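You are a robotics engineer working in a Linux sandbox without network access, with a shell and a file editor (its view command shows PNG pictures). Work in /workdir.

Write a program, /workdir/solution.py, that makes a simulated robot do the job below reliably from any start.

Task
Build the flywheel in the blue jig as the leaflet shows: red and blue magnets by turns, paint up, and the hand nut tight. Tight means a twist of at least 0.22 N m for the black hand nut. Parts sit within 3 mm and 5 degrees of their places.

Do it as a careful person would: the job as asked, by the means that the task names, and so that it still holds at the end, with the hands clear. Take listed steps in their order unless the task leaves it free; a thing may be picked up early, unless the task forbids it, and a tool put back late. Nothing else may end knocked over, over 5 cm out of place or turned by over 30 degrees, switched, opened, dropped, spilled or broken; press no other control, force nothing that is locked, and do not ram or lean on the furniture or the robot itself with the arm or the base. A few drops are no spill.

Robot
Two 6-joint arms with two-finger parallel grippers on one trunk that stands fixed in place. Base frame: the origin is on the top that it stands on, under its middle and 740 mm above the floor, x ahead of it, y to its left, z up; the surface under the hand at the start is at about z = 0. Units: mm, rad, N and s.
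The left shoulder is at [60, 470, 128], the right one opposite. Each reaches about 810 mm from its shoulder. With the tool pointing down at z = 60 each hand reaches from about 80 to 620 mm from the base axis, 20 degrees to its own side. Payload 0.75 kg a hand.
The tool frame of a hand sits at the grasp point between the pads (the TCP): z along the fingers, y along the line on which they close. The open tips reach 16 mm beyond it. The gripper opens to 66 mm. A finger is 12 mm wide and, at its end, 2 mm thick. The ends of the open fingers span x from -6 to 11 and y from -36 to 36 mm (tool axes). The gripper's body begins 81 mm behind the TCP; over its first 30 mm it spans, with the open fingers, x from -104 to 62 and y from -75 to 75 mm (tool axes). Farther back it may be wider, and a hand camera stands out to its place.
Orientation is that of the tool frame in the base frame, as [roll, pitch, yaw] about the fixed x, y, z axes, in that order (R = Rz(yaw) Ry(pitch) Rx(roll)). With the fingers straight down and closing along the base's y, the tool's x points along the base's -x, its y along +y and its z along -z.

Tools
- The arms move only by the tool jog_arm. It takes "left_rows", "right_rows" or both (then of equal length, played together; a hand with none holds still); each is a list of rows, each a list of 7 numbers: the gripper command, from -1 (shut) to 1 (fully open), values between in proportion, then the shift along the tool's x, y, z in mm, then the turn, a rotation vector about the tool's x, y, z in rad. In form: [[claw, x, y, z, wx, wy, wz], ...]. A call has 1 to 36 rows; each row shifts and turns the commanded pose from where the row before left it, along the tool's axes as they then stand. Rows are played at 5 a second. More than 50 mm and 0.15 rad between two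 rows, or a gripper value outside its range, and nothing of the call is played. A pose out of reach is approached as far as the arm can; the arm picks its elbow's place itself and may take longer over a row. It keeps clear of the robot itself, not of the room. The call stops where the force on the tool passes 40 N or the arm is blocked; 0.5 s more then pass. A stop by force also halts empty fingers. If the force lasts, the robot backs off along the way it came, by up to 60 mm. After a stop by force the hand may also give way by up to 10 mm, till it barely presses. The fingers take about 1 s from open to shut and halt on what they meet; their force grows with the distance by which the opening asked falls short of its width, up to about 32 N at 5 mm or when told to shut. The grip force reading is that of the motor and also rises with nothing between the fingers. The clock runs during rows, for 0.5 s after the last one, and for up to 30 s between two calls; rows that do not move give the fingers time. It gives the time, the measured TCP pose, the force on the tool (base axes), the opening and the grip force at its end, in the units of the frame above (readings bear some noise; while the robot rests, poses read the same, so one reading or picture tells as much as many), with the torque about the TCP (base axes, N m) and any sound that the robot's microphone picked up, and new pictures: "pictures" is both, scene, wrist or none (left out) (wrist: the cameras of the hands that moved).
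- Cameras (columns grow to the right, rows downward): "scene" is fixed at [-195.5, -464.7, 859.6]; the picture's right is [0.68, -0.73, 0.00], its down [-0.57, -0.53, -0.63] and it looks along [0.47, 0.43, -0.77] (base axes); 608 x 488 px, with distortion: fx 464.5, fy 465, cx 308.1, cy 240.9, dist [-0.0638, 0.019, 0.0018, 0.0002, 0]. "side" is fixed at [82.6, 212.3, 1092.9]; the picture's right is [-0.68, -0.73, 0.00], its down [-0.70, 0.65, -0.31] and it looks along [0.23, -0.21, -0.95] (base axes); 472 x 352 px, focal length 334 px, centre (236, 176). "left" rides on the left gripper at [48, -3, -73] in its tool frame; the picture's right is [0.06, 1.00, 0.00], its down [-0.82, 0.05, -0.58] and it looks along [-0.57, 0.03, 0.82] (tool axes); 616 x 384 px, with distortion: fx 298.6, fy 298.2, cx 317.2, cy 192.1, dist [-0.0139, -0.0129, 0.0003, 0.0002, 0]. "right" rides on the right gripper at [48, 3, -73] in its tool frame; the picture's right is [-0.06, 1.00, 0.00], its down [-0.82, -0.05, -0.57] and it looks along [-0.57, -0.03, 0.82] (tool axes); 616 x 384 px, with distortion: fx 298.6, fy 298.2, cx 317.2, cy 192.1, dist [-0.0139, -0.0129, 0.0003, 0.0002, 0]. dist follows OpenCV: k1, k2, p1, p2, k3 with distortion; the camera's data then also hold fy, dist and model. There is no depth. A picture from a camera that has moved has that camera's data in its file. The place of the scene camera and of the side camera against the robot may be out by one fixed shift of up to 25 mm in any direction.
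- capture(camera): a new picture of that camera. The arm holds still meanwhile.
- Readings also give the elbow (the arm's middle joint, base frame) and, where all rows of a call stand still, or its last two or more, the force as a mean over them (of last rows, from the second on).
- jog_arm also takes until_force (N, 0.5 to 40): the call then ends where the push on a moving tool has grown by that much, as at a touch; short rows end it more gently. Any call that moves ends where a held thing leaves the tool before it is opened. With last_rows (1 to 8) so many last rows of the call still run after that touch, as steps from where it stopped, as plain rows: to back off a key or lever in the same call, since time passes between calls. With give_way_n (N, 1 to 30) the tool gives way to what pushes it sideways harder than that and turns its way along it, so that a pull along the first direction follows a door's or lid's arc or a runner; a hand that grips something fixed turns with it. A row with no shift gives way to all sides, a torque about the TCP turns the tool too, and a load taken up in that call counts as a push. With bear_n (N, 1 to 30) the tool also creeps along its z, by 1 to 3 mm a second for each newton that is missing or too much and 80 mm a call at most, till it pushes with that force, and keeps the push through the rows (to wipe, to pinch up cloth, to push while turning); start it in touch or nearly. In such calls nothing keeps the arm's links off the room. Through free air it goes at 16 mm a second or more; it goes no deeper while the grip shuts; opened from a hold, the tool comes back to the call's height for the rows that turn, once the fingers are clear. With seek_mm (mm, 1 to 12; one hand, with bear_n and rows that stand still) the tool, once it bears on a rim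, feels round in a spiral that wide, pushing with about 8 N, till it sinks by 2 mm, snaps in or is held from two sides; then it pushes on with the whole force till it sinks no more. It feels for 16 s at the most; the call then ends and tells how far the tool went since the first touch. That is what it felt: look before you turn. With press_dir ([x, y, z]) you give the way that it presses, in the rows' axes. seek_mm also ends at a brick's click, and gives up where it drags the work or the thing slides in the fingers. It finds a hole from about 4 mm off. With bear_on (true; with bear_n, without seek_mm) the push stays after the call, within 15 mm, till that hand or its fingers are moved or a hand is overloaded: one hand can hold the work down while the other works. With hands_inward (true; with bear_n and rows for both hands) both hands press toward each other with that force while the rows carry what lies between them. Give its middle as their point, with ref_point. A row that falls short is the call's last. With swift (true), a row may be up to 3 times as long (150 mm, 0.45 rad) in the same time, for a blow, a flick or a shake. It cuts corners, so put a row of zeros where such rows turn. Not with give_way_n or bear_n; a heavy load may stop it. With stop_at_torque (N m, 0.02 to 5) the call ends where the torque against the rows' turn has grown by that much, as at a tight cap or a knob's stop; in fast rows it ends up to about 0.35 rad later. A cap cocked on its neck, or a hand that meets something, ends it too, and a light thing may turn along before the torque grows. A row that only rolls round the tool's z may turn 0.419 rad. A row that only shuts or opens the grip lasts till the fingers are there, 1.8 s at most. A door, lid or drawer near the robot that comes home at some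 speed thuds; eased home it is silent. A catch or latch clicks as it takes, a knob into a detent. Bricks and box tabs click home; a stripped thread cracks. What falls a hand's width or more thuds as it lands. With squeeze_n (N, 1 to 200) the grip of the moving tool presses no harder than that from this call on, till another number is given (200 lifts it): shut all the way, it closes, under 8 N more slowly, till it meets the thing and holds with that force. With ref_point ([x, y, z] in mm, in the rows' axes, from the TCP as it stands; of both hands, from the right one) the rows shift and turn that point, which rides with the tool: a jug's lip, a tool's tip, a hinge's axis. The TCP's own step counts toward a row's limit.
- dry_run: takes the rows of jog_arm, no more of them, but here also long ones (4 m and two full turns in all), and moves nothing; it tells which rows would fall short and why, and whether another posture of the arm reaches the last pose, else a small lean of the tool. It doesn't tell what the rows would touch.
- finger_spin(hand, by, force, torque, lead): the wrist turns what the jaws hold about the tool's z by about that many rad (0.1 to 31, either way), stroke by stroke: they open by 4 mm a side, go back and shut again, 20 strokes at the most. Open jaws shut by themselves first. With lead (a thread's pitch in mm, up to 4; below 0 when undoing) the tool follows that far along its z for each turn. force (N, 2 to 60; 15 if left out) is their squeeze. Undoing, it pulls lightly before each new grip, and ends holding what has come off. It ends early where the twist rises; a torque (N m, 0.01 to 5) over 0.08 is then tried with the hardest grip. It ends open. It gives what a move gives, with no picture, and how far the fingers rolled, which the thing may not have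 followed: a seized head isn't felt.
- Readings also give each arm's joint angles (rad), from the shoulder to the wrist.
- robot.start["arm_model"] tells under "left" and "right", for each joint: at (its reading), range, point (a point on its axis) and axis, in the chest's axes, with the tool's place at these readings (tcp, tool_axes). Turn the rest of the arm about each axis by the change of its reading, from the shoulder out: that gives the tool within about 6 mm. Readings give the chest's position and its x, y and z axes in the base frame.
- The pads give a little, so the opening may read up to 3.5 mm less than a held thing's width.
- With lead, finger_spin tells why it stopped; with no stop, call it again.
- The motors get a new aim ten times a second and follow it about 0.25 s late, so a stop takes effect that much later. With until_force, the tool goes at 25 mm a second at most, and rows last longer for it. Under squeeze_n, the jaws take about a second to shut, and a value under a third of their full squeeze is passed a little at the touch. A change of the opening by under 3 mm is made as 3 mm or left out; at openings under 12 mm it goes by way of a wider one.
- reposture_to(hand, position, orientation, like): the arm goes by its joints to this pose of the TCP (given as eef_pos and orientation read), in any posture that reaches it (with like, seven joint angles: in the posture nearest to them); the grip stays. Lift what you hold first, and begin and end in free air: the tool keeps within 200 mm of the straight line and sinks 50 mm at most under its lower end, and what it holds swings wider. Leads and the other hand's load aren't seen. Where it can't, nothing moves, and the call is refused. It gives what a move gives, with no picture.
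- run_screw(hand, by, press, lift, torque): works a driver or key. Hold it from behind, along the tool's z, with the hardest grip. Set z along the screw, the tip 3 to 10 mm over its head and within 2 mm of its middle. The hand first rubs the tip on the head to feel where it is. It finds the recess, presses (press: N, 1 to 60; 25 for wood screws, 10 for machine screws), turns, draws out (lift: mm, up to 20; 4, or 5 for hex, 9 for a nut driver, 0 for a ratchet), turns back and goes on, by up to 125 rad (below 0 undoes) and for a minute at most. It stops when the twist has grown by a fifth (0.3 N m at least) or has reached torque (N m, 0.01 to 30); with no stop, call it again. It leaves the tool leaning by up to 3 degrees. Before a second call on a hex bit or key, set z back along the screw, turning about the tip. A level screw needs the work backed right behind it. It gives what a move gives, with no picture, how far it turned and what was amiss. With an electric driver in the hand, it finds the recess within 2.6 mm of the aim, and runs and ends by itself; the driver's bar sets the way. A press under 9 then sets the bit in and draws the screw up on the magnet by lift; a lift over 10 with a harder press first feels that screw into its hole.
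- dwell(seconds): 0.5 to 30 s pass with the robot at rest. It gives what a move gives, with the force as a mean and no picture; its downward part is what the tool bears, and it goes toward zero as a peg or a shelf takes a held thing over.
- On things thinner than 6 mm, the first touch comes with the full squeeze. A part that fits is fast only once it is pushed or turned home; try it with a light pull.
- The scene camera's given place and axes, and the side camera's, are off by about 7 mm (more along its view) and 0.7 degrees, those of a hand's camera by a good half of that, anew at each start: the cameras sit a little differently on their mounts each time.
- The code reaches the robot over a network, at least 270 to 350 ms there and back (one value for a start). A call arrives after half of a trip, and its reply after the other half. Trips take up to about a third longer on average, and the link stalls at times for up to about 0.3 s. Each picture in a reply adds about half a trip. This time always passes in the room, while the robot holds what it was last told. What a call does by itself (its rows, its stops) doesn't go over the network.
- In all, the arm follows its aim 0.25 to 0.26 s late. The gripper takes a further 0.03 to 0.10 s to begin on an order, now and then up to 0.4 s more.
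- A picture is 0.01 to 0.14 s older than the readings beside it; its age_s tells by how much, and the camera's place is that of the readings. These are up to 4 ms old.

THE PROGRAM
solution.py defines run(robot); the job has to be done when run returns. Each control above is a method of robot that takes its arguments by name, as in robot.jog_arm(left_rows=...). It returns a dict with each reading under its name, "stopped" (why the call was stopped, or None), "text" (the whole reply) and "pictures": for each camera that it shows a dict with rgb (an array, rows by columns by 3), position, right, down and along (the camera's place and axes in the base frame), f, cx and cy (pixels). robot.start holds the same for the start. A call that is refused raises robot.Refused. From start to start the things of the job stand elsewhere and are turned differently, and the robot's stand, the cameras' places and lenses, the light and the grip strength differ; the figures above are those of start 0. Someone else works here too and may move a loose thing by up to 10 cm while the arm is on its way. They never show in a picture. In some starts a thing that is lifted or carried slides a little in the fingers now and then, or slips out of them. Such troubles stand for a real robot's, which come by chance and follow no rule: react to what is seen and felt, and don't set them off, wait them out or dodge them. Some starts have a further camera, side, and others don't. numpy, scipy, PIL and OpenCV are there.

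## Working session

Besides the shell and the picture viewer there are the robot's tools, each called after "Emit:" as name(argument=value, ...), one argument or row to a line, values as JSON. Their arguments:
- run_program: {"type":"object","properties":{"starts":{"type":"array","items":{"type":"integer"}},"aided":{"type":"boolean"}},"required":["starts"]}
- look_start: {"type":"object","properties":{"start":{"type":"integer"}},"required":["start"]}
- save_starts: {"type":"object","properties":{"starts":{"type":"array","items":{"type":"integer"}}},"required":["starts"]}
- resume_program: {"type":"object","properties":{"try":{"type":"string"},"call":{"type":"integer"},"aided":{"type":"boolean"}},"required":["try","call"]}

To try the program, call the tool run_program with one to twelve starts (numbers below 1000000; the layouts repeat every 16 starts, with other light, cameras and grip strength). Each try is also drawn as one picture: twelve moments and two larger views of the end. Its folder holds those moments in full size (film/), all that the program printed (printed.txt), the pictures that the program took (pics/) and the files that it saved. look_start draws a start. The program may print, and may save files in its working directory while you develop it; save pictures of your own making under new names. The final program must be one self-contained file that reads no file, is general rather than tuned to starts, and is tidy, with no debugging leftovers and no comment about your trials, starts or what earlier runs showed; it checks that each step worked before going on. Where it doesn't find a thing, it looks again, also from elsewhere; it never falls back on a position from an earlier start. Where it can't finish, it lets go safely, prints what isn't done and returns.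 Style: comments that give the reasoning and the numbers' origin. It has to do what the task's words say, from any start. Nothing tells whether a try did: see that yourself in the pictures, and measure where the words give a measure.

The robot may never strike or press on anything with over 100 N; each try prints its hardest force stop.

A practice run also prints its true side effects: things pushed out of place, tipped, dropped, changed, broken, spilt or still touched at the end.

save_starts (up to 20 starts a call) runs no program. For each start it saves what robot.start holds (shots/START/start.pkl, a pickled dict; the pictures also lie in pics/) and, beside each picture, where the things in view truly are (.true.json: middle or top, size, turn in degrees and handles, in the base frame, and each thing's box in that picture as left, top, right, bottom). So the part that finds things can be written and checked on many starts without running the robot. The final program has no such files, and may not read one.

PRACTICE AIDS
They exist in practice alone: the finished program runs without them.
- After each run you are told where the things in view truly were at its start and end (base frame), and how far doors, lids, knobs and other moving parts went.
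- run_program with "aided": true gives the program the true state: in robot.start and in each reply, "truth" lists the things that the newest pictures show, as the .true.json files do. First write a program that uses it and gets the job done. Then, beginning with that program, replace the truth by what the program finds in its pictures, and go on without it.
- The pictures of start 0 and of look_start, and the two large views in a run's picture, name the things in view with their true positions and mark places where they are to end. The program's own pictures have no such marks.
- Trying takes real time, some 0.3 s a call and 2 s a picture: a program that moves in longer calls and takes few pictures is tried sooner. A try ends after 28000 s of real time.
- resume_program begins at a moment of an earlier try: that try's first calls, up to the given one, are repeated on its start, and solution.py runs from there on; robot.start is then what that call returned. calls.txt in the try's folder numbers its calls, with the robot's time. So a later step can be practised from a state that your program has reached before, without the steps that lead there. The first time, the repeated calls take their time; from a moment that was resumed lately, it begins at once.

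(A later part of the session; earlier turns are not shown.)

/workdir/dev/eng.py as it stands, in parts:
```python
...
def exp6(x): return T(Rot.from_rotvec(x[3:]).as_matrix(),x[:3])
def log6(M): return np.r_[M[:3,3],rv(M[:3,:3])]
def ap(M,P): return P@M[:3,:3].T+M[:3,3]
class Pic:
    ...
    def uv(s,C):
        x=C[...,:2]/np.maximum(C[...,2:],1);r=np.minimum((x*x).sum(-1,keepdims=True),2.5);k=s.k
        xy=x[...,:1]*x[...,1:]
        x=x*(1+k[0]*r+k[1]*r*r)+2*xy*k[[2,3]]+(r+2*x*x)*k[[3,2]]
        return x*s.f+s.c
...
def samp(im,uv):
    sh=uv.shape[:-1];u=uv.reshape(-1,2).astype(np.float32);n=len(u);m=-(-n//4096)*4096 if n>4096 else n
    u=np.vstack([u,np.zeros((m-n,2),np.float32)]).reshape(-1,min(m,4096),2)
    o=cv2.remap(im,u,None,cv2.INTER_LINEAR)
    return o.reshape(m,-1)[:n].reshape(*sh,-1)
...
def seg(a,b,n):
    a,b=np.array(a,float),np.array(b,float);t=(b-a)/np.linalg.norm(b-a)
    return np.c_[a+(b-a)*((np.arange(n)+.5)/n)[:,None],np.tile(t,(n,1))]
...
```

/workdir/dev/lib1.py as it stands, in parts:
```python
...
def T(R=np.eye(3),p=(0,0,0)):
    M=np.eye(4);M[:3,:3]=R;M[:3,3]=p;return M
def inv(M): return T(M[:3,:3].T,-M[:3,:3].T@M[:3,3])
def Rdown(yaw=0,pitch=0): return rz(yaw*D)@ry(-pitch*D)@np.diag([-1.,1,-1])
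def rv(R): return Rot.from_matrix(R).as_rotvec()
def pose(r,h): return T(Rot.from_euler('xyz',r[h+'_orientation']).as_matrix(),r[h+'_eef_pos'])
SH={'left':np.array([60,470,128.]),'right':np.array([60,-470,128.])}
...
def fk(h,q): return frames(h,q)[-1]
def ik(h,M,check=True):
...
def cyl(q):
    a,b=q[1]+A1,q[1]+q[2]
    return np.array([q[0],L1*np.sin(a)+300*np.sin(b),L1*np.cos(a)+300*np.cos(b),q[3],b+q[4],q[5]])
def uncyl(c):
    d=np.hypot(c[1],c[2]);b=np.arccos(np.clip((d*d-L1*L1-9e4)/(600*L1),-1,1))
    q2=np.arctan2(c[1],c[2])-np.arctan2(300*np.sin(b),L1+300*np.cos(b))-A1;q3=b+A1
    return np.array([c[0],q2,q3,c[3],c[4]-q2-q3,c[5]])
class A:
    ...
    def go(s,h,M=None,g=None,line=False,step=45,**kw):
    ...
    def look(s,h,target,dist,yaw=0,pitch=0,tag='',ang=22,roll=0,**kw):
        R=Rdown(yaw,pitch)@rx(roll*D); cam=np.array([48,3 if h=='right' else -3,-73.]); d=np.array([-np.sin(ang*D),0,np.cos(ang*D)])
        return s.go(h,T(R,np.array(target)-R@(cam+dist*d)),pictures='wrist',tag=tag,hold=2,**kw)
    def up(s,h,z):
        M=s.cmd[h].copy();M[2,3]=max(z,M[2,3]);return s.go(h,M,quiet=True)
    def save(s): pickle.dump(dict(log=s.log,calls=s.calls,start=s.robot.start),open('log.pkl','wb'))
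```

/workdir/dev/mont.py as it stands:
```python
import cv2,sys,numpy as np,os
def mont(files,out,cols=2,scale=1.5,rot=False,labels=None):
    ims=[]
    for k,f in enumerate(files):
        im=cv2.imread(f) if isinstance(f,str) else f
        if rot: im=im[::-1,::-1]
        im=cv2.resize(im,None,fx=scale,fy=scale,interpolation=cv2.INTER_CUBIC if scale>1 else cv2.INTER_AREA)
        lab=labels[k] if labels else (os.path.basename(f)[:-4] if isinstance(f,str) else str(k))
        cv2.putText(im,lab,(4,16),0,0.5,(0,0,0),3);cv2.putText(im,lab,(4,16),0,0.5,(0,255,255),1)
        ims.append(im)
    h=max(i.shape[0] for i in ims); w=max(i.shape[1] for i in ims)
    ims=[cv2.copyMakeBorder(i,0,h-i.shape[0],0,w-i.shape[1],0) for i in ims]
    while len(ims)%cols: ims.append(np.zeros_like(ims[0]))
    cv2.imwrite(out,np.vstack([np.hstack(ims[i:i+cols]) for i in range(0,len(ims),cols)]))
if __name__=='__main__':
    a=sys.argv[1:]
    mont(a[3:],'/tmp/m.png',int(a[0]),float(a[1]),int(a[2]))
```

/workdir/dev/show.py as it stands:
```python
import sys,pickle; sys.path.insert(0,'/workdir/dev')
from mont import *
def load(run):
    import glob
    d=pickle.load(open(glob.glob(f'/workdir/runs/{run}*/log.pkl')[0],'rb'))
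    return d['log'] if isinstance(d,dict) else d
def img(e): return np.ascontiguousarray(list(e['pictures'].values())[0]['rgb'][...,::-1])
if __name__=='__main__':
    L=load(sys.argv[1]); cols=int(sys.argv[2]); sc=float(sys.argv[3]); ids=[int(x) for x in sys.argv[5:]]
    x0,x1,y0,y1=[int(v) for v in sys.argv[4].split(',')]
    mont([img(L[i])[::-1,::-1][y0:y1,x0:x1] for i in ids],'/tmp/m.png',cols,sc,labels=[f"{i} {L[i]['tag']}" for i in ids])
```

```bash
cd /workdir/dev && cat > t4.py <<'E'
from eng import *
from scipy.optimize import least_squares
L=load('005')
# finger silhouette as 3D polyline, fitted over openings, both hands
K0=dict(xn=6,xf=-6,zt=16,th=2,an=.3,af=.3,ay=.25,yin=0,yi2=0,ao=.3)
def model(k,w):
    E=[]
    for s in(-1,1):
        y=s*(w/2+k['yin']);zt=k['zt'];l=40
        E+=[seg((k['xf'],y,zt),(k['xn'],y,zt),8),seg((k['xf'],y,zt),(k['xf']-k['af']*l,y+s*k['yi2']*l,zt-l),25),
            seg((k['xn'],y+s*k['th'],zt),(k['xn']+k['an']*l,y+s*(k['th']+k['ay']*l),zt-l),25),seg((k['xn'],y,zt),(k['xn'],y+s*k['th'],zt),2)]
        if w>40: E+=[seg((k['xn'],y,zt),(k['xn']+k['ao']*l,y+s*k['yi2']*l,zt-l),15)]
    return np.vstack(E)
D_=[]
for h,ids in (('right',range(30,34)),('left',range(51,55))):
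    for i in ids:
        e=L[i];D_.append((h,e[h+'_grip_width'],Pic(e['pictures'][h])))
def mount(h):
    s=1 if h=='right' else -1
    R=np.array([[-.06*s,1,0],[-.82,-.05*s,-.57],[-.57,-.03*s,.82]]).T
    return T(Rot.from_matrix(R).as_matrix(),[48,3*s,-73])
Ms={}
for h in SH:
    Ms[h]=exp6(np.mean([log6(inv(pose(e,h))@Pic(e['pictures'][h]).T) for e in L if e['hand']==h],0));print(h,Ms[h].round(4).tolist())
# corners by hand (pixels), openings 65.9 and 16/17
obs={'right':[(65.9,[(180+80/3.3,100+110/3.3),(180+106/3.3,100+202/3.3),(180+807/3.3,100+68/3.3),(180+788/3.3,100+165/3.3)]),(16,[(180+348/3.3,100+96/3.3),(180+361/3.3,100+185/3.3),(180+528/3.3,100+83/3.3),(180+526/3.3,100+178/3.3)])],
'left':[(65.9,[(180+110/3.3,100+111/3.3),(180+122/3.3,100+193/3.3),(180+757/3.3,100+150/3.3),(180+735/3.3,100+231/3.3)]),(17,[(180+351/3.3,100+123/3.3),(180+352/3.3,100+205/3.3),(180+521/3.3,100+136/3.3),(180+510/3.3,100+218/3.3)])]}
p=D_[0][2]
for h in SH:
    def r(x):
        o=[]
        for w,c in obs[h]:
            P=np.array([[x[0],x[1]+s*(w/2+x[3]),x[2]] if n==0 else [x[4],x[1]+s*(w/2+x[3]),x[5]] for s in(-1,1) for n in(0,1)])
            o.append(p.uv(ap(inv(Ms[h]),P))-np.array(c)+.35)
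        return np.ravel(o)
    s=least_squares(r,[6,0,16,0,-6,16]);print(h,'near x,z',s.x[[0,2]],'far',s.x[[4,5]],'y',s.x[1],'yin',s.x[3],s.fun)
E
python3 t4.py; grep -c . /dev/null; python3 show.py 005 2 1.4 0,616,0,384 57 58 59 60
```

```text
left [[0.0608, -0.8164, -0.5743, 47.5867], [0.9981, 0.0495, 0.0353, -2.4864], [-0.0004, -0.5754, 0.8179, -72.4653], [0.0, 0.0, 0.0, 1.0]]
right [[-0.0587, -0.8167, -0.5741, 47.6493], [0.9983, -0.0482, -0.0335, 3.1834], [-0.0003, -0.5751, 0.8181, -73.0301], [0.0, 0.0, 0.0, 1.0]]
left near x,z [ 4.49 19.8 ] far [-5.22 20.02] y -1.616062240399186 yin 0.102927134074469 [-0.3   0.32  0.05  0.79 -0.14 -0.6   0.01 -0.94  0.21  0.67 -0.09  0.77 -0.15 -0.43  0.43 -0.62]
right near x,z [12.6  11.05] far [ 2.82 11.54] y -0.3601622762122554 yin 0.07510287476599754 [-0.52 -0.1   0.39 -0.5  -0.46  0.36  0.38 -0.12  0.13 -0.57 -0.01  0.54 -0.42  0.36  0.6   0.01]
0
```

View /tmp/m.png

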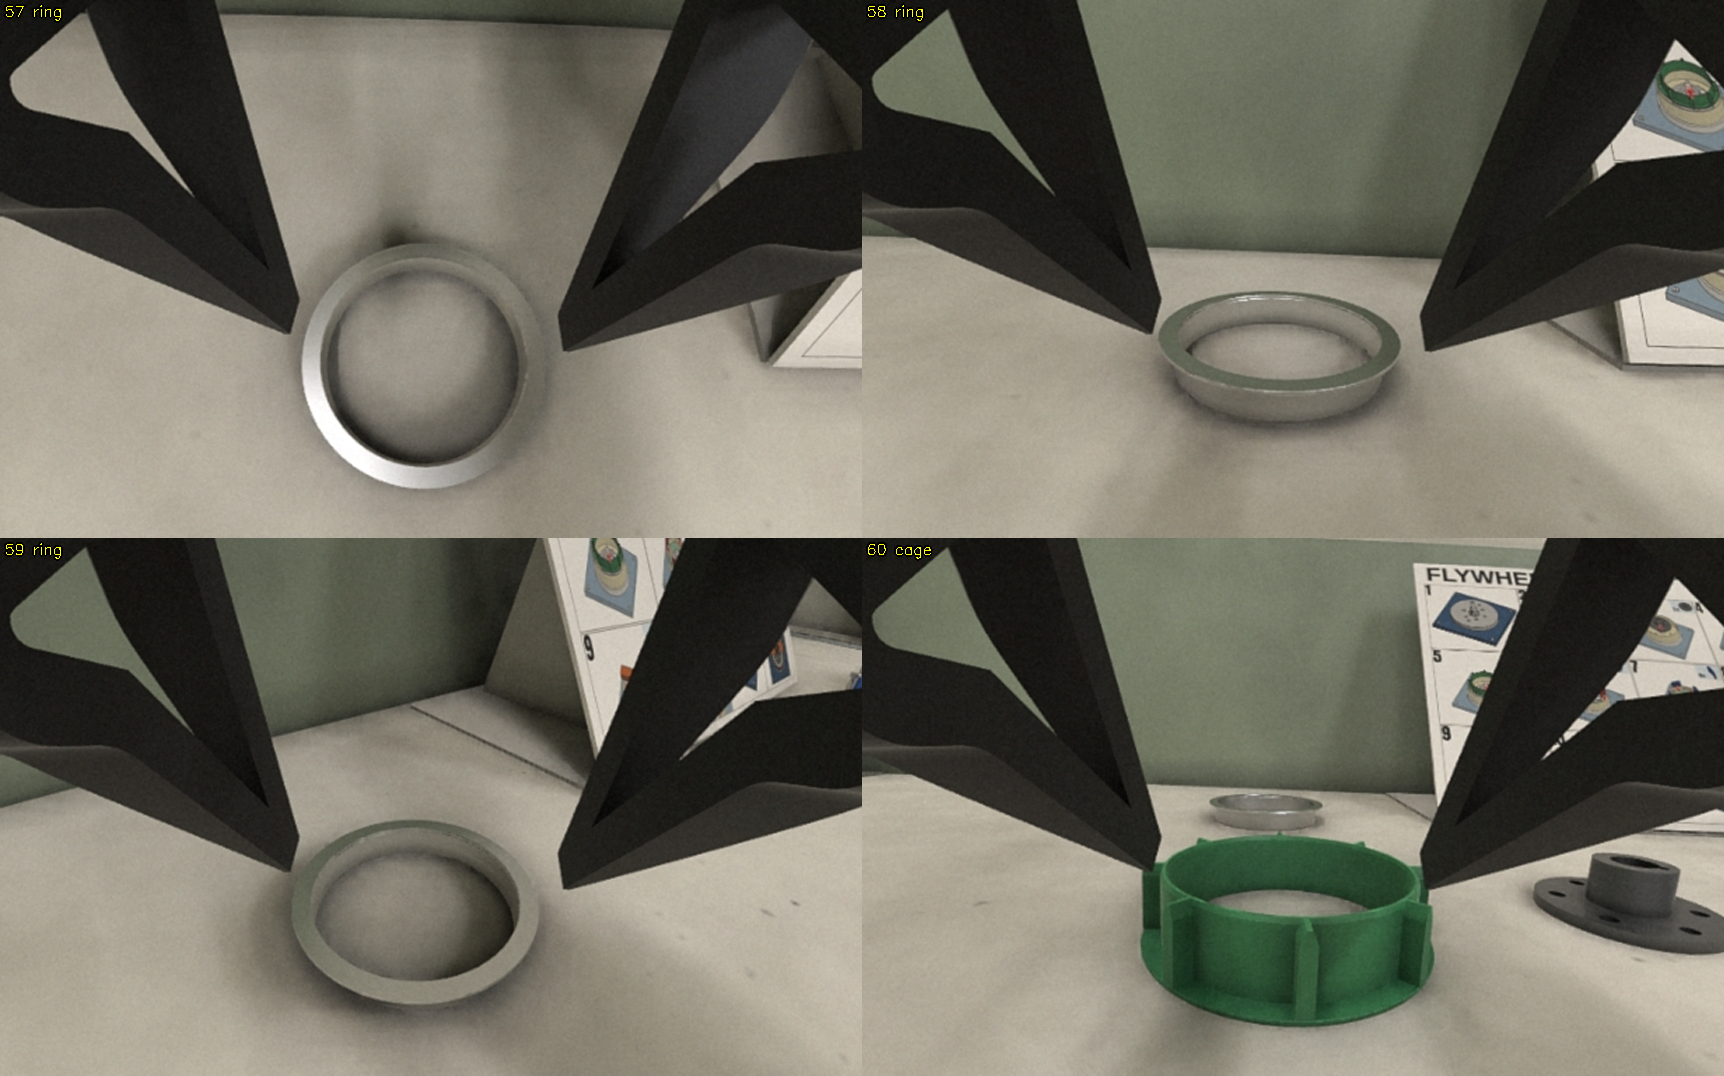

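```bash
cd /workdir/dev && cat > t5.py <<'E'
from eng import *
L=load('005');p=Pic(L[30]['pictures']['right'])
pics=[e['pictures']['right']['rgb'] for e in L[:30]]
mx=np.percentile(np.array([q.max(2) for q in pics]),80,axis=0)
fm=(mx<100).astype(np.uint8)
free=np.ones(fm.shape,np.uint8);cv2.fillPoly(free,[np.array([(0,190),(215,120),(228,170),(150,384),(0,384)]),np.array([(616,160),(410,110),(400,160),(490,384),(616,384)])],0)
free[:10]=0;free[-10:]=0;free[:,:10]=0;free[:,-10:]=0
MC=inv(pose(L[30],'right'))@p.T
G=np.stack(np.meshgrid(np.arange(-10,700,15.),np.arange(-690,40,15.)),-1).reshape(-1,2)
dist=np.linalg.norm(G-[60,-470],axis=1);keep=(dist>125)&(dist<680)&(np.linalg.norm(G,axis=1)>60);G=G[keep];G3=np.c_[G,np.full(len(G),15)]
rng=np.random.default_rng(0)
def cover(v):
    az,r,z,yaw,pitch=v
    M=T(Rdown(az+yaw,pitch),[60+r*np.cos(az*D),-470+r*np.sin(az*D),z])
    if ik('right',M) is None or M[0,3]>470 or np.linalg.norm(M[:2,3])<190 or M[1,3]>-90 or z<190 or z>250 or abs(yaw)>100 or abs(pitch)>25: return None
    C=ap(inv(M@MC),G3);uv=p.uv(C);d=np.linalg.norm(C,axis=1);hz=(M@MC)[2,3]
    ok=(C[:,2]>0)&(samp(free,uv)[:,0]>0)
    return ok*np.clip((430-d)/90,0,1)*np.clip((hz/d-.55)/.1,0,1)
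def score(c): s=np.sum(c,0); return np.minimum(s,1).mean()*2+np.minimum(s,2).mean()*.5+np.minimum(s,3).mean()*.1
def cost(V): return sum(max(np.abs((a-b)[[0,3]]).max(),abs((a-b)[1])/6) for a,b in zip(V,V[1:]))
for N in (7,9):
  best=None
  for rep in range(3):
    V=[];C=[]
    while len(V)<N:
        v=np.array([rng.uniform(-40,100),rng.uniform(150,500),220,0,-10]);c=cover(v)
        if c is not None: V.append(v);C.append(c)
    V_=sorted(zip(V,C),key=lambda t:t[0][0]);V=[v for v,c in V_];C=[c for v,c in V_]
    s=score(C)-cost(V)*2e-4
    for it in range(9000):
        i=rng.integers(N);v=np.round((V[i]+rng.normal(size=5)*[10,40,20,25,8]*rng.choice([.4,1,2]))/5)*5;c=cover(v)
        if c is None: continue
        C2=C[:i]+[c]+C[i+1:];V2=V[:i]+[v]+V[i+1:];s2=score(C2)-cost(V2)*2e-4
        if s2>s-.004*(1-it/9000)*rng.exponential(): V,C,s=V2,C2,s2
    if best is None or s>best[0]: best=(s,V,C)
  s,V,C=best;t=np.sum(C,0);print(N,s,(t>.5).mean(),(t>1.3).mean(),cost(V),np.array(V).astype(int).tolist())
E
python3 t5.py
```

```text
7 2.718061969024871 0.9794117647058823 0.46862745098039216 231.66666666666666 [[-10, 415, 210, 15, -25], [-45, 195, 210, 5, -25], [-10, 410, 190, 75, -25], [35, 455, 190, 60, -20], [30, 470, 190, 35, -20], [70, 305, 215, 5, -25], [85, 215, 210, -5, -25]]
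9 2.913706084577351 0.9980392156862745 0.6897058823529412 246.66666666666669 [[-20, 430, 195, 35, -20], [20, 430, 200, 15, -20], [-25, 160, 190, -25, -15], [-10, 205, 205, -5, -25], [20, 435, 195, -25, -20], [60, 435, 205, -40, -20], [45, 465, 195, -25, -20], [80, 280, 200, 10, -25], [85, 200, 215, 0, -25]]
```

```bash
cd /workdir && cat >> dev/lib1.py <<'E'
def path(h,M0,M,n): 
    c0,c1=cyl(ik(h,M0,False)),cyl(ik(h,M,False))
    return [fk(h,uncyl(c0+(c1-c0)*k/n)) for k in range(1,n+1)]
def both(a,goal,tag):
    for n in range(1,100):
        rows={}
        for h in goal:
            P=path(h,a.cmd[h],goal[h],n);X=[inv(p)@q for p,q in zip([a.cmd[h]]+P,P)]
            rows[h+'_rows']=[[float(v) for v in (1,*x[:3,3],*rv(x[:3,:3]))] for x in X]
        if all(np.linalg.norm(r[1:4])<48 and np.linalg.norm(r[4:])<.147 for v in rows.values() for r in v): break
    r=a.robot.jog_arm(**{k:v+[[1,0,0,0,0,0,0]] for k,v in rows.items()},pictures='wrist')
    for h in goal:
        a.cmd[h]=goal[h];a.log.append(dict(tag=tag,hand=h,cmd=goal[h],**{**r,'pictures':{h:r['pictures'][h]}}))
    print(tag,r['time_s'],'rt %.0f'%(time.time()-a.t0),r['stopped'],[np.round(pose(r,h)[:3,3]-goal[h][:3,3]) for h in goal])
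    a.r=r
E
cat > solution.py <<'E'
import sys; sys.path.insert(0,'/workdir/dev')
from lib1 import *
V=[[20,435,195,-25,-20],[20,430,200,15,-20],[45,465,195,-25,-20],[60,435,205,-40,-20],[80,280,200,10,-25],[85,200,215,0,-25],[-10,205,205,-5,-25],[-25,160,190,-25,-15],[-20,430,195,35,-20]]
JIG={128:(330,0),177:(280,-150),218:(330,-200),230:(230,0),191:(330,0),234:(280,0),208:(330,-200),156:(280,50),212:(330,0),381:(330,-100),257:(330,-100),232:(330,-100),266:(330,-100),406:(330,-50),166:(330,-50),67:(280,50)}
def view(h,v):
    az,r,z,yaw,pitch=v;s=1 if h=='right' else -1
    return T(Rdown(s*(az+yaw),pitch),[60+r*np.cos(az*D),s*(-470+r*np.sin(az*D)),z])
def run(robot):
    a=A(robot);print(time.time())
    tr=robot.start['truth'];jig=JIG[int([t for t in tr if t['name']=='flywheel cup'][0]['centre'][0])]
    for i in range(9): both(a,{'right':view('right',V[i]),'left':view('left',V[(i+6)%9])},'survey')
    a.go('left',T(Rdown(),[300,400,200]))
    h='right';az=np.degrees(np.arctan2(jig[1]+470,jig[0]-60))
    for yaw,pitch in ((-100,0),(-40,20),(0,-5),(50,25),(110,0)):
        for dp in (0,8,16,-8):
            if a.look(h,[*jig,36],210,az+yaw,pitch+dp,'jig') is not None: break
    a.up(h,160)
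    n=0
    for t in sorted(tr,key=lambda t:-t['tilt']-t['centre'][2]*(t['name']=='steel rivet')):
        if t['name'] in('steel rivet','red magnet','blue magnet') and n<3:
            c=t['centre'];az=np.degrees(np.arctan2(c[1]+470,c[0]-60));n+=1
            a.look(h,c,190 if c[0]>440 else 150,az,0,'odd');a.up(h,120)
    a.save()
E
```

```text
(no output)
```

Emit:
run_program(
  starts=[1,2,3,4,5,14],
  aided=true,
)

```text
start 1: the program ran to its end; ended at 62 s after 22 calls; force stops 0; side effects: none; picture: runs/006_start1/film.png
truly, at the start (base frame, mm): flywheel cup middle [177.0, 27.0, 17.0], turned -49.0 degrees; flywheel hub middle [336.0, 14.0, 12.0], turned -165.0 degrees; steel rivet middle [396.0, -467.0, 11.0], turned 133.0 degrees; steel rivet middle [352.0, -245.0, 11.0], turned 82.0 degrees; steel rivet middle [385.0, -165.0, 11.0], turned 77.0 degrees; steel rivet middle [440.0, -77.0, 11.0], turned -107.0 degrees; steel rivet middle [133.0, -578.0, 11.0], turned 55.0 degrees; steel rivet middle [438.0, -431.0, 11.0], turned -40.0 degrees; magnet cage middle [289.0, 203.0, 13.0], turned 74.0 degrees; red magnet middle [68.0, -140.0, 12.0], turned -67.0 degrees; blue magnet middle [169.0, -359.0, 4.0], turned -39.0 degrees; red magnet middle [139.0, -153.0, 12.0], turned -137.0 degrees; blue magnet middle [259.0, -358.0, 17.0], turned 0.0 degrees; red magnet middle [301.0, -302.0, 17.0], turned 0.0 degrees; blue magnet middle [301.0, -358.0, 17.0], turned 0.0 degrees; red magnet middle [370.0, -307.0, 17.0], turned -178.0 degrees
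truly, at the end (base frame, mm): flywheel cup middle [177.0, 27.0, 17.0], turned -49.0 degrees; flywheel hub middle [336.0, 14.0, 12.0], turned -165.0 degrees; steel rivet middle [396.0, -467.0, 11.0], turned 133.0 degrees; steel rivet middle [352.0, -245.0, 11.0], turned 82.0 degrees; steel rivet middle [385.0, -165.0, 11.0], turned 77.0 degrees; steel rivet middle [440.0, -77.0, 11.0], turned -107.0 degrees; steel rivet middle [133.0, -578.0, 11.0], turned 55.0 degrees; steel rivet middle [438.0, -431.0, 11.0], turned -40.0 degrees; magnet cage middle [289.0, 203.0, 13.0], turned 74.0 degrees; red magnet middle [68.0, -140.0, 12.0], turned -67.0 degrees; blue magnet middle [169.0, -359.0, 4.0], turned -39.0 degrees; red magnet middle [139.0, -153.0, 12.0], turned -137.0 degrees; blue magnet middle [259.0, -358.0, 17.0], turned 0.0 degrees; red magnet middle [301.0, -302.0, 17.0], turned 0.0 degrees; blue magnet middle [301.0, -358.0, 17.0], turned 0.0 degrees; red magnet middle [370.0, -307.0, 17.0], turned -178.0 degrees
1798414174.0022948
survey 2.1 rt 6 None [array([-0., -0., -1.]), array([ 0., -0.,  3.])]
survey 4.5 rt 11 None [array([ 1., -0., -1.]), array([ 1., -1.,  0.])]
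survey 7.8 rt 18 None [array([ 0., -0.,  0.]), array([-0., -1., -2.])]
survey 10.7 rt 25 None [array([  3.,   1., -10.]), array([-0., -1., -0.])]
survey 13.9 rt 32 None [array([ 1.,  2., -4.]), array([ 1.,  1., -3.])]
survey 16.3 rt 38 None [array([ 2.,  3., -2.]), array([ 0.,  0., -1.])]
survey 20.2 rt 47 None [array([ 1.,  1., -0.]), array([  3.,  -1., -10.])]
survey 23.5 rt 54 None [array([ 1.,  1., -0.]), array([ 2., -1., -4.])]
survey 26.7 rt 62 None [array([-1.,  1., -2.]), array([ 2., -2., -3.])]
 l t 30.2 rt 69 cmd [300. 400. 200.] err [ 0.2 -0.1  0.1] [ 0.5  0.5 -0.1] F [7.8, -2.4, 4.3] w 66.0 0.0  
jig r t 34.3 rt 78 cmd [ 256.03 -130.64  157.71] err [ 1.97  0.84 -5.01] [-1.1  0.3  0.4] F [6.4, 11.5, 1.1] w 66.0 0.0  
jig r t 37.4 rt 85 cmd [ 212.92 -171.71  139.88] err [ 1.38  0.41 -2.98] [-0.7 -0.1 -0.6] F [3.3, 9.8, 1.7] w 66.0 0.2  
jig r t 40.3 rt 91 cmd [ 271.17 -168.13  159.92] err [-0.37 -1.37 -0.72] [-0.1 -0.3 -0. ] F [-6.2, -8.2, -3.4] w 66.0 0.1  
jig r t 43.4 rt 98 cmd [ 304.05 -225.55  133.34] err [ 0.45  0.55 -3.44] [-0.6  0.7  0.3] F [8.2, 3.8, 0.6] w 66.0 0.0  
jig r t 46.6 rt 105 cmd [ 310.44 -154.78  157.71] err [-0.34 -1.72 -0.61] [-0.2  0.1 -0.5] F [-4.9, -6.7, -3.0] w 66.0 0.0  
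odd r t 52.5 rt 117 cmd [ 165.4  -366.95   70.08] err [1.   0.95 0.62] [ 0.1 -0.2  0.3] F [1.7, 4.1, 1.6] w 66.0 0.0  
odd r t 56.7 rt 127 cmd [ 387.84 -470.07   77.08] err [-3.64  1.27 -0.58] [0.3 0.6 0.1] F [-7.2, -0.7, 1.2] w 66.0 0.1  
odd r t 60.5 rt 136 cmd [ 347.34 -252.38   77.08] err [-3.14 -2.62  0.52] [-0.2  0.2 -0.1] F [-6.7, -4.2, 1.4] w 66.0 0.0

start 2: the program ran to its end; ended at 59 s after 22 calls; force stops 0; side effects: none; picture: runs/006_start2/film.png
truly, at the start (base frame, mm): flywheel cup middle [218.0, -15.0, 17.0], turned 82.0 degrees; flywheel hub middle [473.0, -144.0, 12.0], turned 160.0 degrees; steel rivet middle [521.0, -563.0, 11.0], turned 140.0 degrees; steel rivet middle [233.0, -337.0, 7.0], turned -152.0 degrees; steel rivet middle [403.0, -587.0, 11.0], turned 157.0 degrees; steel rivet middle [177.0, -362.0, 11.0], turned 71.0 degrees; steel rivet middle [149.0, -628.0, 11.0], turned -55.0 degrees; steel rivet middle [205.0, -242.0, 11.0], turned 20.0 degrees; magnet cage middle [250.0, 187.0, 13.0], turned 39.0 degrees; red magnet middle [169.0, -301.0, 12.0], turned -18.0 degrees; blue magnet middle [200.0, -474.0, 12.0], turned -135.0 degrees; red magnet middle [309.0, -352.0, 17.0], turned 0.0 degrees; blue magnet middle [233.0, -378.0, 16.0], turned -88.0 degrees; red magnet middle [357.0, -310.0, 12.0], turned -31.0 degrees; blue magnet middle [351.0, -408.0, 17.0], turned 0.0 degrees; red magnet middle [393.0, -352.0, 17.0], turned 0.0 degrees
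truly, at the end (base frame, mm): flywheel cup middle [218.0, -15.0, 17.0], turned 82.0 degrees; flywheel hub middle [473.0, -144.0, 12.0], turned 160.0 degrees; steel rivet middle [521.0, -563.0, 11.0], turned 140.0 degrees; steel rivet middle [233.0, -337.0, 7.0], turned -152.0 degrees; steel rivet middle [403.0, -587.0, 11.0], turned 157.0 degrees; steel rivet middle [177.0, -362.0, 11.0], turned 71.0 degrees; steel rivet middle [149.0, -628.0, 11.0], turned -55.0 degrees; steel rivet middle [205.0, -242.0, 11.0], turned 20.0 degrees; magnet cage middle [250.0, 187.0, 13.0], turned 39.0 degrees; red magnet middle [169.0, -301.0, 12.0], turned -18.0 degrees; blue magnet middle [200.0, -474.0, 12.0], turned -135.0 degrees; red magnet middle [309.0, -352.0, 17.0], turned 0.0 degrees; blue magnet middle [233.0, -378.0, 16.0], turned -88.0 degrees; red magnet middle [357.0, -310.0, 12.0], turned -31.0 degrees; blue magnet middle [351.0, -408.0, 17.0], turned 0.0 degrees; red magnet middle [393.0, -352.0, 17.0], turned 0.0 degrees
1798414174.9463553
survey 2.2 rt 5 None [array([-1.,  1., -1.]), array([0., 0., 4.])]
survey 4.5 rt 10 None [array([ 1.,  1., -2.]), array([1., 0., 1.])]
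survey 7.7 rt 18 None [array([ 2., -2.,  0.]), array([-1., -2., -1.])]
survey 10.5 rt 23 None [array([  2.,   1., -10.]), array([ 1., -1., -0.])]
survey 13.7 rt 30 None [array([ 1.,  1., -4.]), array([ 1., -0., -4.])]
survey 16.1 rt 37 None [array([ 3.,  3., -3.]), array([ 3.,  1., -4.])]
survey 19.8 rt 45 None [array([-1.,  1.,  0.]), array([  3.,   1., -11.])]
survey 23.0 rt 52 None [array([ 2., -0.,  0.]), array([ 4., -0., -6.])]
survey 26.1 rt 60 None [array([-1.,  2., -2.]), array([ 3., -1., -3.])]
 l t 29.5 rt 67 cmd [300. 400. 200.] err [ 0.2 -1.1 -0.4] [ 0.4  0.4 -0.5] F [6.4, -2.4, 2.9] w 66.0 0.1  
jig r t 33.1 rt 74 cmd [ 309.95 -176.6   157.71] err [ 3.05 -1.   -3.41] [-1.   0.1  0.2] F [6.1, 7.5, 0.4] w 66.0 0.1  
jig r t 36.2 rt 82 cmd [ 260.08 -209.13  139.88] err [ 1.62 -0.47 -3.48] [-0.6 -0.1 -0.3] F [4.0, 7.0, -0.9] w 66.0 0.0  
jig r t 39.0 rt 88 cmd [ 318.02 -216.22  159.92] err [-0.72 -2.28 -0.52] [-0.4 -0.3 -0.2] F [-7.0, -6.4, -4.0] w 66.0 0.0  
jig r t 42.0 rt 95 cmd [ 339.89 -278.67  133.34] err [ 0.51  0.47 -3.34] [-0.6  0.5  0.1] F [9.9, 3.2, 0.5] w 66.0 0.1  
jig r t 45.2 rt 101 cmd [ 359.06 -210.24  157.71] err [-0.46 -2.06 -1.11] [-0.5 -0.  -0.3] F [-6.8, -7.4, -3.8] w 66.0 0.1  
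odd r t 50.7 rt 113 cmd [ 228.33 -344.37   73.08] err [ 1.57  0.27 -0.38] [-0.5  0.1  0.2] F [6.7, 5.2, 0.2] w 66.0 0.1  
odd r t 53.7 rt 120 cmd [ 227.18 -384.49   82.08] err [ 1.72 -0.71  1.82] [-0.  -0.1 -0.1] F [3.0, -0.3, 2.0] w 66.0 0.0  
odd r t 58.0 rt 128 cmd [ 497.69 -561.36  114.16] err [0.31 0.46 0.14] [ 0.3  0.1 -0. ] F [-12.0, 3.0, -3.2] w 66.0 0.1

start 3: the program ran to its end; ended at 60 s after 22 calls; force stops 0; side effects: none; picture: runs/006_start3/film.png
truly, at the start (base frame, mm): flywheel cup middle [230.0, 255.0, 17.0], turned -1.0 degrees; flywheel hub middle [374.0, 116.0, 12.0], turned -39.0 degrees; steel rivet middle [189.0, -101.0, 11.0], turned 153.0 degrees; steel rivet middle [85.0, -278.0, 11.0], turned 173.0 degrees; steel rivet middle [571.0, -220.0, 11.0], turned -42.0 degrees; steel rivet middle [320.0, -384.0, 11.0], turned 49.0 degrees; steel rivet middle [71.0, -228.0, 11.0], turned -101.0 degrees; steel rivet middle [121.0, -355.0, 11.0], turned -66.0 degrees; magnet cage middle [440.0, 392.0, 13.0], turned -21.0 degrees; red magnet middle [142.0, -85.0, 12.0], turned 125.0 degrees; blue magnet middle [123.0, -183.0, 4.0], turned 119.0 degrees; red magnet middle [209.0, -152.0, 17.0], turned 0.0 degrees; blue magnet middle [209.0, -208.0, 17.0], turned 0.0 degrees; red magnet middle [251.0, -152.0, 17.0], turned 0.0 degrees; blue magnet middle [251.0, -208.0, 17.0], turned 0.0 degrees; red magnet middle [310.0, -115.0, 12.0], turned 128.0 degrees
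truly, at the end (base frame, mm): flywheel cup middle [230.0, 255.0, 17.0], turned -1.0 degrees; flywheel hub middle [374.0, 116.0, 12.0], turned -39.0 degrees; steel rivet middle [189.0, -101.0, 11.0], turned 153.0 degrees; steel rivet middle [85.0, -278.0, 11.0], turned 173.0 degrees; steel rivet middle [571.0, -220.0, 11.0], turned -42.0 degrees; steel rivet middle [320.0, -384.0, 11.0], turned 49.0 degrees; steel rivet middle [71.0, -228.0, 11.0], turned -101.0 degrees; steel rivet middle [121.0, -355.0, 11.0], turned -66.0 degrees; magnet cage middle [440.0, 392.0, 13.0], turned -21.0 degrees; red magnet middle [142.0, -85.0, 12.0], turned 125.0 degrees; blue magnet middle [123.0, -183.0, 4.0], turned 119.0 degrees; red magnet middle [209.0, -152.0, 17.0], turned 0.0 degrees; blue magnet middle [209.0, -208.0, 17.0], turned 0.0 degrees; red magnet middle [251.0, -152.0, 17.0], turned 0.0 degrees; blue magnet middle [251.0, -208.0, 17.0], turned 0.0 degrees; red magnet middle [310.0, -115.0, 12.0], turned 128.0 degrees
1798414197.7508788
survey 3.1 rt 7 None [array([-1., -1.,  0.]), array([ 1., -1., -1.])]
survey 5.6 rt 13 None [array([ 1.,  0., -0.]), array([ 1., -0., -1.])]
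survey 8.8 rt 20 None [array([-1.,  2.,  1.]), array([-0.,  1., -5.])]
survey 11.5 rt 27 None [array([ 2.,  2., -6.]), array([-4., -0.,  0.])]
survey 14.6 rt 34 None [array([-1.,  2., -1.]), array([-1.,  1., -1.])]
survey 16.9 rt 41 None [array([ 1.,  3., -2.]), array([-1., -0.,  0.])]
survey 20.6 rt 50 None [array([-0.,  2.,  0.]), array([ 3., -2., -6.])]
survey 23.7 rt 58 None [array([-0.,  1., -2.]), array([ 1., -2., -1.])]
survey 26.9 rt 66 None [array([-0.,  3., -6.]), array([ 1., -2., -1.])]
 l t 30.2 rt 73 cmd [300. 400. 200.] err [-1.2 -1.5 -1.7] [-0.3  0.6 -0.2] F [8.4, -2.4, 4.6] w 65.9 0.0  
jig r t 35.2 rt 83 cmd [201.92  12.68 157.71] err [ 0.48  0.72 -0.11] [-0.3 -0.4  0.4] F [-1.7, -5.8, -0.4] w 65.9 0.1  
jig r t 38.3 rt 90 cmd [170.57 -37.94 139.88] err [ 2.53  0.24 -6.38] [-0.9 -0.2 -0.3] F [2.1, 13.1, 0.3] w 65.9 0.0  
jig r t 41.1 rt 96 cmd [226.04 -19.77 159.92] err [-0.04 -1.63  0.98] [ 0.1 -0.7 -0.3] F [-4.3, -12.7, -4.7] w 65.9 0.0  
jig r t 44.2 rt 103 cmd [272.35 -67.03 133.34] err [ 1.15  0.93 -6.94] [-0.9  0.2 -0. ] F [8.9, 10.8, -0.7] w 65.9 0.1  
jig r t 47.4 rt 111 cmd [260.66   3.06 157.71] err [-1.16 -0.56  1.59] [-0.  -0.2 -0.3] F [-6.8, -16.4, -5.2] w 65.9 0.1  
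odd r t 52.4 rt 121 cmd [ 124.17 -191.64   70.08] err [1.63 0.14 0.02] [-0.7 -0.4  0.1] F [2.4, 9.9, -1.4] w 65.9 0.0  
odd r t 55.5 rt 129 cmd [ 189.13 -109.72   77.08] err [-0.03 -1.68  0.32] [-0.3 -0.4  0.1] F [-2.3, -8.9, 0.3] w 65.9 0.0  
odd r t 58.9 rt 136 cmd [  86.92 -286.51   77.08] err [3.98 1.61 2.12] [ 0.  -0.5 -0.2] F [2.3, 8.0, 1.8] w 65.9 0.1

start 4: the program ran to its end; ended at 61 s after 22 calls; force stops 0; side effects: none; picture: runs/006_start4/film.png
truly, at the start (base frame, mm): flywheel cup middle [191.0, 214.0, 17.0], turned 150.0 degrees; flywheel hub middle [359.0, 158.0, 12.0], turned -4.0 degrees; steel rivet middle [285.0, -389.0, 11.0], turned -160.0 degrees; steel rivet middle [268.0, -144.0, 16.0], turned -160.0 degrees; steel rivet middle [474.0, -293.0, 11.0], turned 154.0 degrees; steel rivet middle [574.0, -378.0, 11.0], turned -27.0 degrees; steel rivet middle [542.0, -342.0, 11.0], turned -112.0 degrees; magnet cage middle [232.0, 428.0, 13.0], turned -38.0 degrees; red magnet middle [166.0, -139.0, 12.0], turned 169.0 degrees; blue magnet middle [240.0, -267.0, 12.0], turned 29.0 degrees; red magnet middle [203.0, -68.0, 12.0], turned 168.0 degrees; blue magnet middle [309.0, -208.0, 17.0], turned 0.0 degrees; red magnet middle [351.0, -152.0, 17.0], turned 0.0 degrees; blue magnet middle [351.0, -208.0, 17.0], turned 0.0 degrees; red magnet middle [415.0, -147.0, 17.0], turned -148.0 degrees; blue magnet middle [462.0, -236.0, 12.0], turned -107.0 degrees
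truly, at the end (base frame, mm): flywheel cup middle [191.0, 214.0, 17.0], turned 150.0 degrees; flywheel hub middle [359.0, 158.0, 12.0], turned -4.0 degrees; steel rivet middle [176.0, 53.0, 11.0], turned -89.0 degrees; steel rivet middle [285.0, -389.0, 11.0], turned -160.0 degrees; steel rivet middle [268.0, -144.0, 16.0], turned -160.0 degrees; steel rivet middle [474.0, -293.0, 11.0], turned 154.0 degrees; steel rivet middle [542.0, -342.0, 11.0], turned -112.0 degrees; magnet cage middle [232.0, 428.0, 13.0], turned -38.0 degrees; red magnet middle [166.0, -139.0, 12.0], turned 169.0 degrees; blue magnet middle [240.0, -267.0, 12.0], turned 29.0 degrees; red magnet middle [203.0, -68.0, 12.0], turned 168.0 degrees; blue magnet middle [309.0, -208.0, 17.0], turned 0.0 degrees; red magnet middle [351.0, -152.0, 17.0], turned 0.0 degrees; blue magnet middle [351.0, -208.0, 17.0], turned 0.0 degrees; red magnet middle [415.0, -147.0, 17.0], turned -148.0 degrees; blue magnet middle [462.0, -236.0, 12.0], turned -107.0 degrees
1798414173.0849633
survey 2.9 rt 7 None [array([ 0., -0.,  1.]), array([ 2.,  0., -1.])]
survey 5.2 rt 11 None [array([ 1.,  1., -4.]), array([ 1., -0., -1.])]
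survey 8.4 rt 18 None [array([-0., -0.,  3.]), array([-2.,  0., -3.])]
survey 11.1 rt 25 None [array([ 3.,  1., -8.]), array([ 0.,  1., -0.])]
survey 14.2 rt 31 None [array([ 1.,  3., -3.]), array([ 0., -0., -3.])]
survey 16.6 rt 36 None [array([ 2.,  2., -3.]), array([ 0., -1.,  4.])]
survey 20.4 rt 44 None [array([-1.,  3.,  1.]), array([ 2., -1., -6.])]
survey 23.5 rt 51 None [array([ 0.,  0., -3.]), array([-0., -3., -3.])]
survey 26.6 rt 58 None [array([-2.,  2., -4.]), array([ 1., -3., -2.])]
 l t 30.0 rt 65 cmd [300. 400. 200.] err [ 1.   1.1 -0.3] [-0.4  0.4 -0.1] F [7.1, -2.6, 3.7] w 66.1 0.1  
jig r t 34.8 rt 76 cmd [304.54  17.36 157.71] err [-1.44 -0.56  1.99] [-0.5 -0.3  0.2] F [-9.1, -17.3, -5.4] w 66.1 0.1  
jig r t 38.0 rt 83 cmd [264.89 -27.05 139.88] err [ 0.81  0.05 -9.08] [-1.  -0.1 -0.6] F [3.9, 13.3, 1.1] w 66.1 0.0  
jig r t 40.7 rt 90 cmd [322.67 -18.79 159.92] err [-0.27 -0.11  0.68] [-0.1 -0.5 -0.4] F [-10.1, -17.4, -5.8] w 66.1 0.2  
jig r t 43.9 rt 98 cmd [360.08 -73.36 133.34] err [ 0.82  0.26 -7.84] [-0.9  0.5 -0.2] F [10.9, 9.6, 0.6] w 66.1 0.1  
jig r t 47.1 rt 106 cmd [360.73  -2.3  157.71] err [0.87 0.7  4.29] [ 0.4 -0.4 -0.3] F [-1.9, -4.9, 1.1] w 66.1 0.1  
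odd r t 52.2 rt 115 cmd [ 266.12 -152.52   82.08] err [ 0.08 -0.88 -4.08] [-0.8  0.1 -0.1] F [6.6, 8.2, -1.7] w 66.1 0.0  
odd r t 56.0 rt 124 cmd [ 278.31 -394.6    77.08] err [-1.71  3.   -1.48] [ 0.4 -0.1  0.1] F [6.5, 3.3, -1.6] w 66.1 0.0  
odd r t 59.4 rt 131 cmd [ 453.87 -304.87  114.16] err [-4.67 -1.83  0.94] [ 0.3  0.3 -0.3] F [-9.0, -4.2, -2.7] w 66.1 0.0

start 5: the program ran to its end; ended at 63 s after 22 calls; force stops 0; side effects: none; picture: runs/006_start5/film.png
truly, at the start (base frame, mm): flywheel cup middle [234.0, 205.0, 17.0], turned -48.0 degrees; flywheel hub middle [408.0, 57.0, 12.0], turned -25.0 degrees; steel rivet middle [426.0, -349.0, 11.0], turned -137.0 degrees; steel rivet middle [24.0, -96.0, 11.0], turned -9.0 degrees; steel rivet middle [304.0, -394.0, 11.0], turned 81.0 degrees; steel rivet middle [416.0, -302.0, 11.0], turned -177.0 degrees; steel rivet middle [384.0, -163.0, 4.0], turned -83.0 degrees; steel rivet middle [495.0, -327.0, 11.0], turned 149.0 degrees; magnet cage middle [274.0, 417.0, 13.0], turned -24.0 degrees; red magnet middle [137.0, -54.0, 12.0], turned -152.0 degrees; blue magnet middle [134.0, -257.0, 12.0], turned 121.0 degrees; red magnet middle [251.0, -91.0, 12.0], turned -44.0 degrees; blue magnet middle [259.0, -208.0, 17.0], turned 0.0 degrees; red magnet middle [334.0, -99.0, 12.0], turned -170.0 degrees; blue magnet middle [229.0, -256.0, 12.0], turned 161.0 degrees; red magnet middle [343.0, -152.0, 17.0], turned 0.0 degrees
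truly, at the end (base frame, mm): flywheel cup middle [234.0, 205.0, 17.0], turned -48.0 degrees; flywheel hub middle [408.0, 57.0, 12.0], turned -25.0 degrees; steel rivet middle [426.0, -349.0, 11.0], turned -137.0 degrees; steel rivet middle [24.0, -96.0, 11.0], turned -9.0 degrees; steel rivet middle [304.0, -394.0, 11.0], turned 81.0 degrees; steel rivet middle [416.0, -302.0, 11.0], turned -177.0 degrees; steel rivet middle [384.0, -163.0, 4.0], turned -83.0 degrees; steel rivet middle [495.0, -327.0, 11.0], turned 149.0 degrees; magnet cage middle [274.0, 417.0, 13.0], turned -24.0 degrees; red magnet middle [137.0, -54.0, 12.0], turned -152.0 degrees; blue magnet middle [134.0, -257.0, 12.0], turned 121.0 degrees; red magnet middle [251.0, -91.0, 12.0], turned -44.0 degrees; blue magnet middle [259.0, -208.0, 17.0], turned 0.0 degrees; red magnet middle [334.0, -99.0, 12.0], turned -170.0 degrees; blue magnet middle [229.0, -256.0, 12.0], turned 161.0 degrees; red magnet middle [343.0, -152.0, 17.0], turned 0.0 degrees
1798414174.2049272
survey 3.3 rt 7 None [array([-1., -1., -1.]), array([ 2.,  0., -4.])]
survey 5.7 rt 12 None [array([ 0.,  0., -3.]), array([ 0., -0., -3.])]
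survey 8.9 rt 19 None [array([-0.,  0.,  0.]), array([-1., -1., -6.])]
survey 11.6 rt 25 None [array([ 2.,  2., -8.]), array([-1.,  0.,  1.])]
survey 14.8 rt 32 None [array([ 2.,  2., -2.]), array([-0.,  1., -4.])]
survey 17.1 rt 37 None [array([ 2.,  3., -2.]), array([-1., -0.,  2.])]
survey 20.9 rt 46 None [array([-1.,  1.,  1.]), array([ 3., -0., -6.])]
survey 24.0 rt 54 None [array([ 1.,  0., -1.]), array([ 1., -3., -2.])]
survey 27.1 rt 61 None [array([-1.,  2., -4.]), array([ 0., -2., -2.])]
 l t 30.5 rt 68 cmd [300. 400. 200.] err [-0.5  0.3 -0.8] [-0.5  0.5 -0.3] F [7.1, -1.7, 2.7] w 66.0 0.0  
jig r t 35.3 rt 78 cmd [253.18  15.17 157.71] err [-1.08 -1.77 -0.51] [-0.4 -0.2  0.3] F [-7.8, -16.4, -4.5] w 66.0 0.1  
jig r t 38.5 rt 85 cmd [217.38 -32.4  139.88] err [ 1.12 -0.   -7.58] [-1.2  0.  -0.4] F [3.0, 13.6, 1.0] w 66.0 0.0  
jig r t 41.3 rt 92 cmd [274.26 -19.33 159.92] err [-0.76 -0.97 -0.82] [-0.4 -0.2  0. ] F [-8.4, -15.6, -5.8] w 66.0 0.2  
jig r t 44.4 rt 99 cmd [316.1  -70.59 133.34] err [ 1.1   0.69 -7.64] [-1.   0.3  0.1] F [10.3, 10.2, -0.3] w 66.0 0.0  
jig r t 47.6 rt 106 cmd [310.81   0.27 157.71] err [ 1.09 -1.47 -0.11] [-0.2 -0.2 -0.2] F [-8.9, -16.1, -5.4] w 66.0 0.0  
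odd r t 53.2 rt 117 cmd [ 380.12 -170.81   70.08] err [-1.12  0.71 -6.08] [-0.6  0.7  0.5] F [9.9, 11.2, -1.1] w 66.0 0.0  
odd r t 56.8 rt 126 cmd [ 419.16 -354.42   77.08] err [-0.56  2.62 -4.18] [0.1 1.  0.1] F [10.6, 4.4, -0.6] w 66.0 0.0  
odd r t 61.6 rt 136 cmd [  27.77 -103.87   77.08] err [3.23 1.17 1.62] [ 0.2 -0.6 -0.1] F [0.8, -2.0, 2.9] w 66.0 0.1

start 14: the program ran to its end; ended at 61 s after 22 calls; force stops 0; side effects: none; picture: runs/006_start14/film.png
truly, at the start (base frame, mm): flywheel cup middle [166.0, -101.0, 17.0], turned 172.0 degrees; flywheel hub middle [323.0, 131.0, 12.0], turned 166.0 degrees; steel rivet middle [387.0, -298.0, 4.0], turned -9.0 degrees; steel rivet middle [141.0, -218.0, 11.0], turned -59.0 degrees; steel rivet middle [251.0, -239.0, 16.0], turned 34.0 degrees; steel rivet middle [231.0, -416.0, 11.0], turned 55.0 degrees; steel rivet middle [391.0, -150.0, 11.0], turned 40.0 degrees; steel rivet middle [466.0, -24.0, 11.0], turned 74.0 degrees; magnet cage middle [161.0, 127.0, 13.0], turned -94.0 degrees; red magnet middle [267.0, -202.0, 17.0], turned 0.0 degrees; blue magnet middle [186.0, -367.0, 12.0], turned 153.0 degrees; red magnet middle [309.0, -202.0, 17.0], turned 0.0 degrees; blue magnet middle [309.0, -258.0, 17.0], turned 0.0 degrees; red magnet middle [351.0, -202.0, 17.0], turned 0.0 degrees; blue magnet middle [340.0, -312.0, 12.0], turned -125.0 degrees; red magnet middle [463.0, -245.0, 12.0], turned -114.0 degrees
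truly, at the end (base frame, mm): flywheel cup middle [166.0, -101.0, 17.0], turned 172.0 degrees; flywheel hub middle [323.0, 131.0, 12.0], turned 166.0 degrees; steel rivet middle [387.0, -298.0, 4.0], turned -9.0 degrees; steel rivet middle [141.0, -218.0, 11.0], turned -59.0 degrees; steel rivet middle [251.0, -239.0, 16.0], turned 34.0 degrees; steel rivet middle [391.0, -150.0, 11.0], turned 40.0 degrees; steel rivet middle [466.0, -24.0, 11.0], turned 74.0 degrees; magnet cage middle [161.0, 127.0, 13.0], turned -94.0 degrees; red magnet middle [267.0, -202.0, 17.0], turned 0.0 degrees; blue magnet middle [186.0, -367.0, 12.0], turned 153.0 degrees; red magnet middle [309.0, -202.0, 17.0], turned 0.0 degrees; blue magnet middle [309.0, -258.0, 17.0], turned 0.0 degrees; red magnet middle [351.0, -202.0, 17.0], turned 0.0 degrees; blue magnet middle [340.0, -312.0, 12.0], turned -125.0 degrees; red magnet middle [463.0, -245.0, 12.0], turned -114.0 degrees; blue magnet middle [458.0, -330.0, 12.0], turned 102.0 degrees
1798414195.8632834
survey 1.9 rt 4 None [array([ 2., -3., -3.]), array([ 3., -2., -2.])]
survey 4.3 rt 9 None [array([ 1., -1., -3.]), array([ 1., -0.,  1.])]
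survey 7.5 rt 16 None [array([ 1., -1., -4.]), array([-1., -2.,  1.])]
survey 10.4 rt 22 None [array([  2.,   2., -12.]), array([-1.,  0.,  3.])]
survey 13.6 rt 28 None [array([ 2., -1., -5.]), array([-0., -0.,  0.])]
survey 16.0 rt 34 None [array([ 1.,  3., -3.]), array([-0.,  2., -2.])]
survey 19.8 rt 43 None [array([2., 1., 2.]), array([  3.,  -2., -11.])]
survey 23.0 rt 51 None [array([ 1.,  1., -1.]), array([-0., -2., -7.])]
survey 26.3 rt 60 None [array([-2., -1., -1.]), array([ 1., -3., -4.])]
 l t 29.7 rt 67 cmd [300. 400. 200.] err [-0.6 -0.2  0.4] [ 0.4  0.1 -0.2] F [7.6, -2.2, 3.3] w 66.0 0.1  
jig r t 34.2 rt 76 cmd [305.44 -31.39 157.71] err [ 0.56 -2.71 -3.91] [-0.8 -0.5  0.4] F [-2.0, -1.4, 1.8] w 66.0 0.0  
jig r t 37.5 rt 83 cmd [263.62 -73.77 139.88] err [ 1.48  0.77 -9.68] [-1.7  0.1 -0.3] F [4.3, 13.1, 0.8] w 66.0 0.1  
jig r t 40.3 rt 88 cmd [321.74 -68.4  159.92] err [-1.14 -1.4  -3.62] [-0.9 -0.1 -0.1] F [-1.8, -2.4, -0.2] w 66.0 0.1  
jig r t 43.5 rt 95 cmd [ 356.38 -124.77  133.34] err [ 0.72 -1.13 -9.74] [-1.2  0.6 -0.1] F [10.2, 8.3, 0.3] w 66.0 0.0  
jig r t 46.8 rt 102 cmd [360.57 -53.83 157.71] err [-0.47 -1.27 -3.41] [-0.8 -0.1 -0.3] F [-9.3, -14.0, -5.1] w 66.0 0.1  
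odd r t 52.8 rt 114 cmd [ 381.15 -304.47   70.08] err [-0.05 -0.03 -5.88] [-0.6  0.6  0.1] F [9.7, 5.2, -1.8] w 66.0 0.0  
odd r t 56.3 rt 121 cmd [ 248.09 -247.22   82.08] err [ 0.11 -2.88 -3.08] [-1.   0.3 -0.2] F [6.3, 7.2, -0.3] w 66.0 0.0  
odd r t 59.5 rt 129 cmd [ 141.35 -226.72   77.08] err [ 3.35 -3.08 -2.98] [-1.1 -0.3 -0.4] F [3.2, 8.4, 0.3] w 66.0 0.0
```

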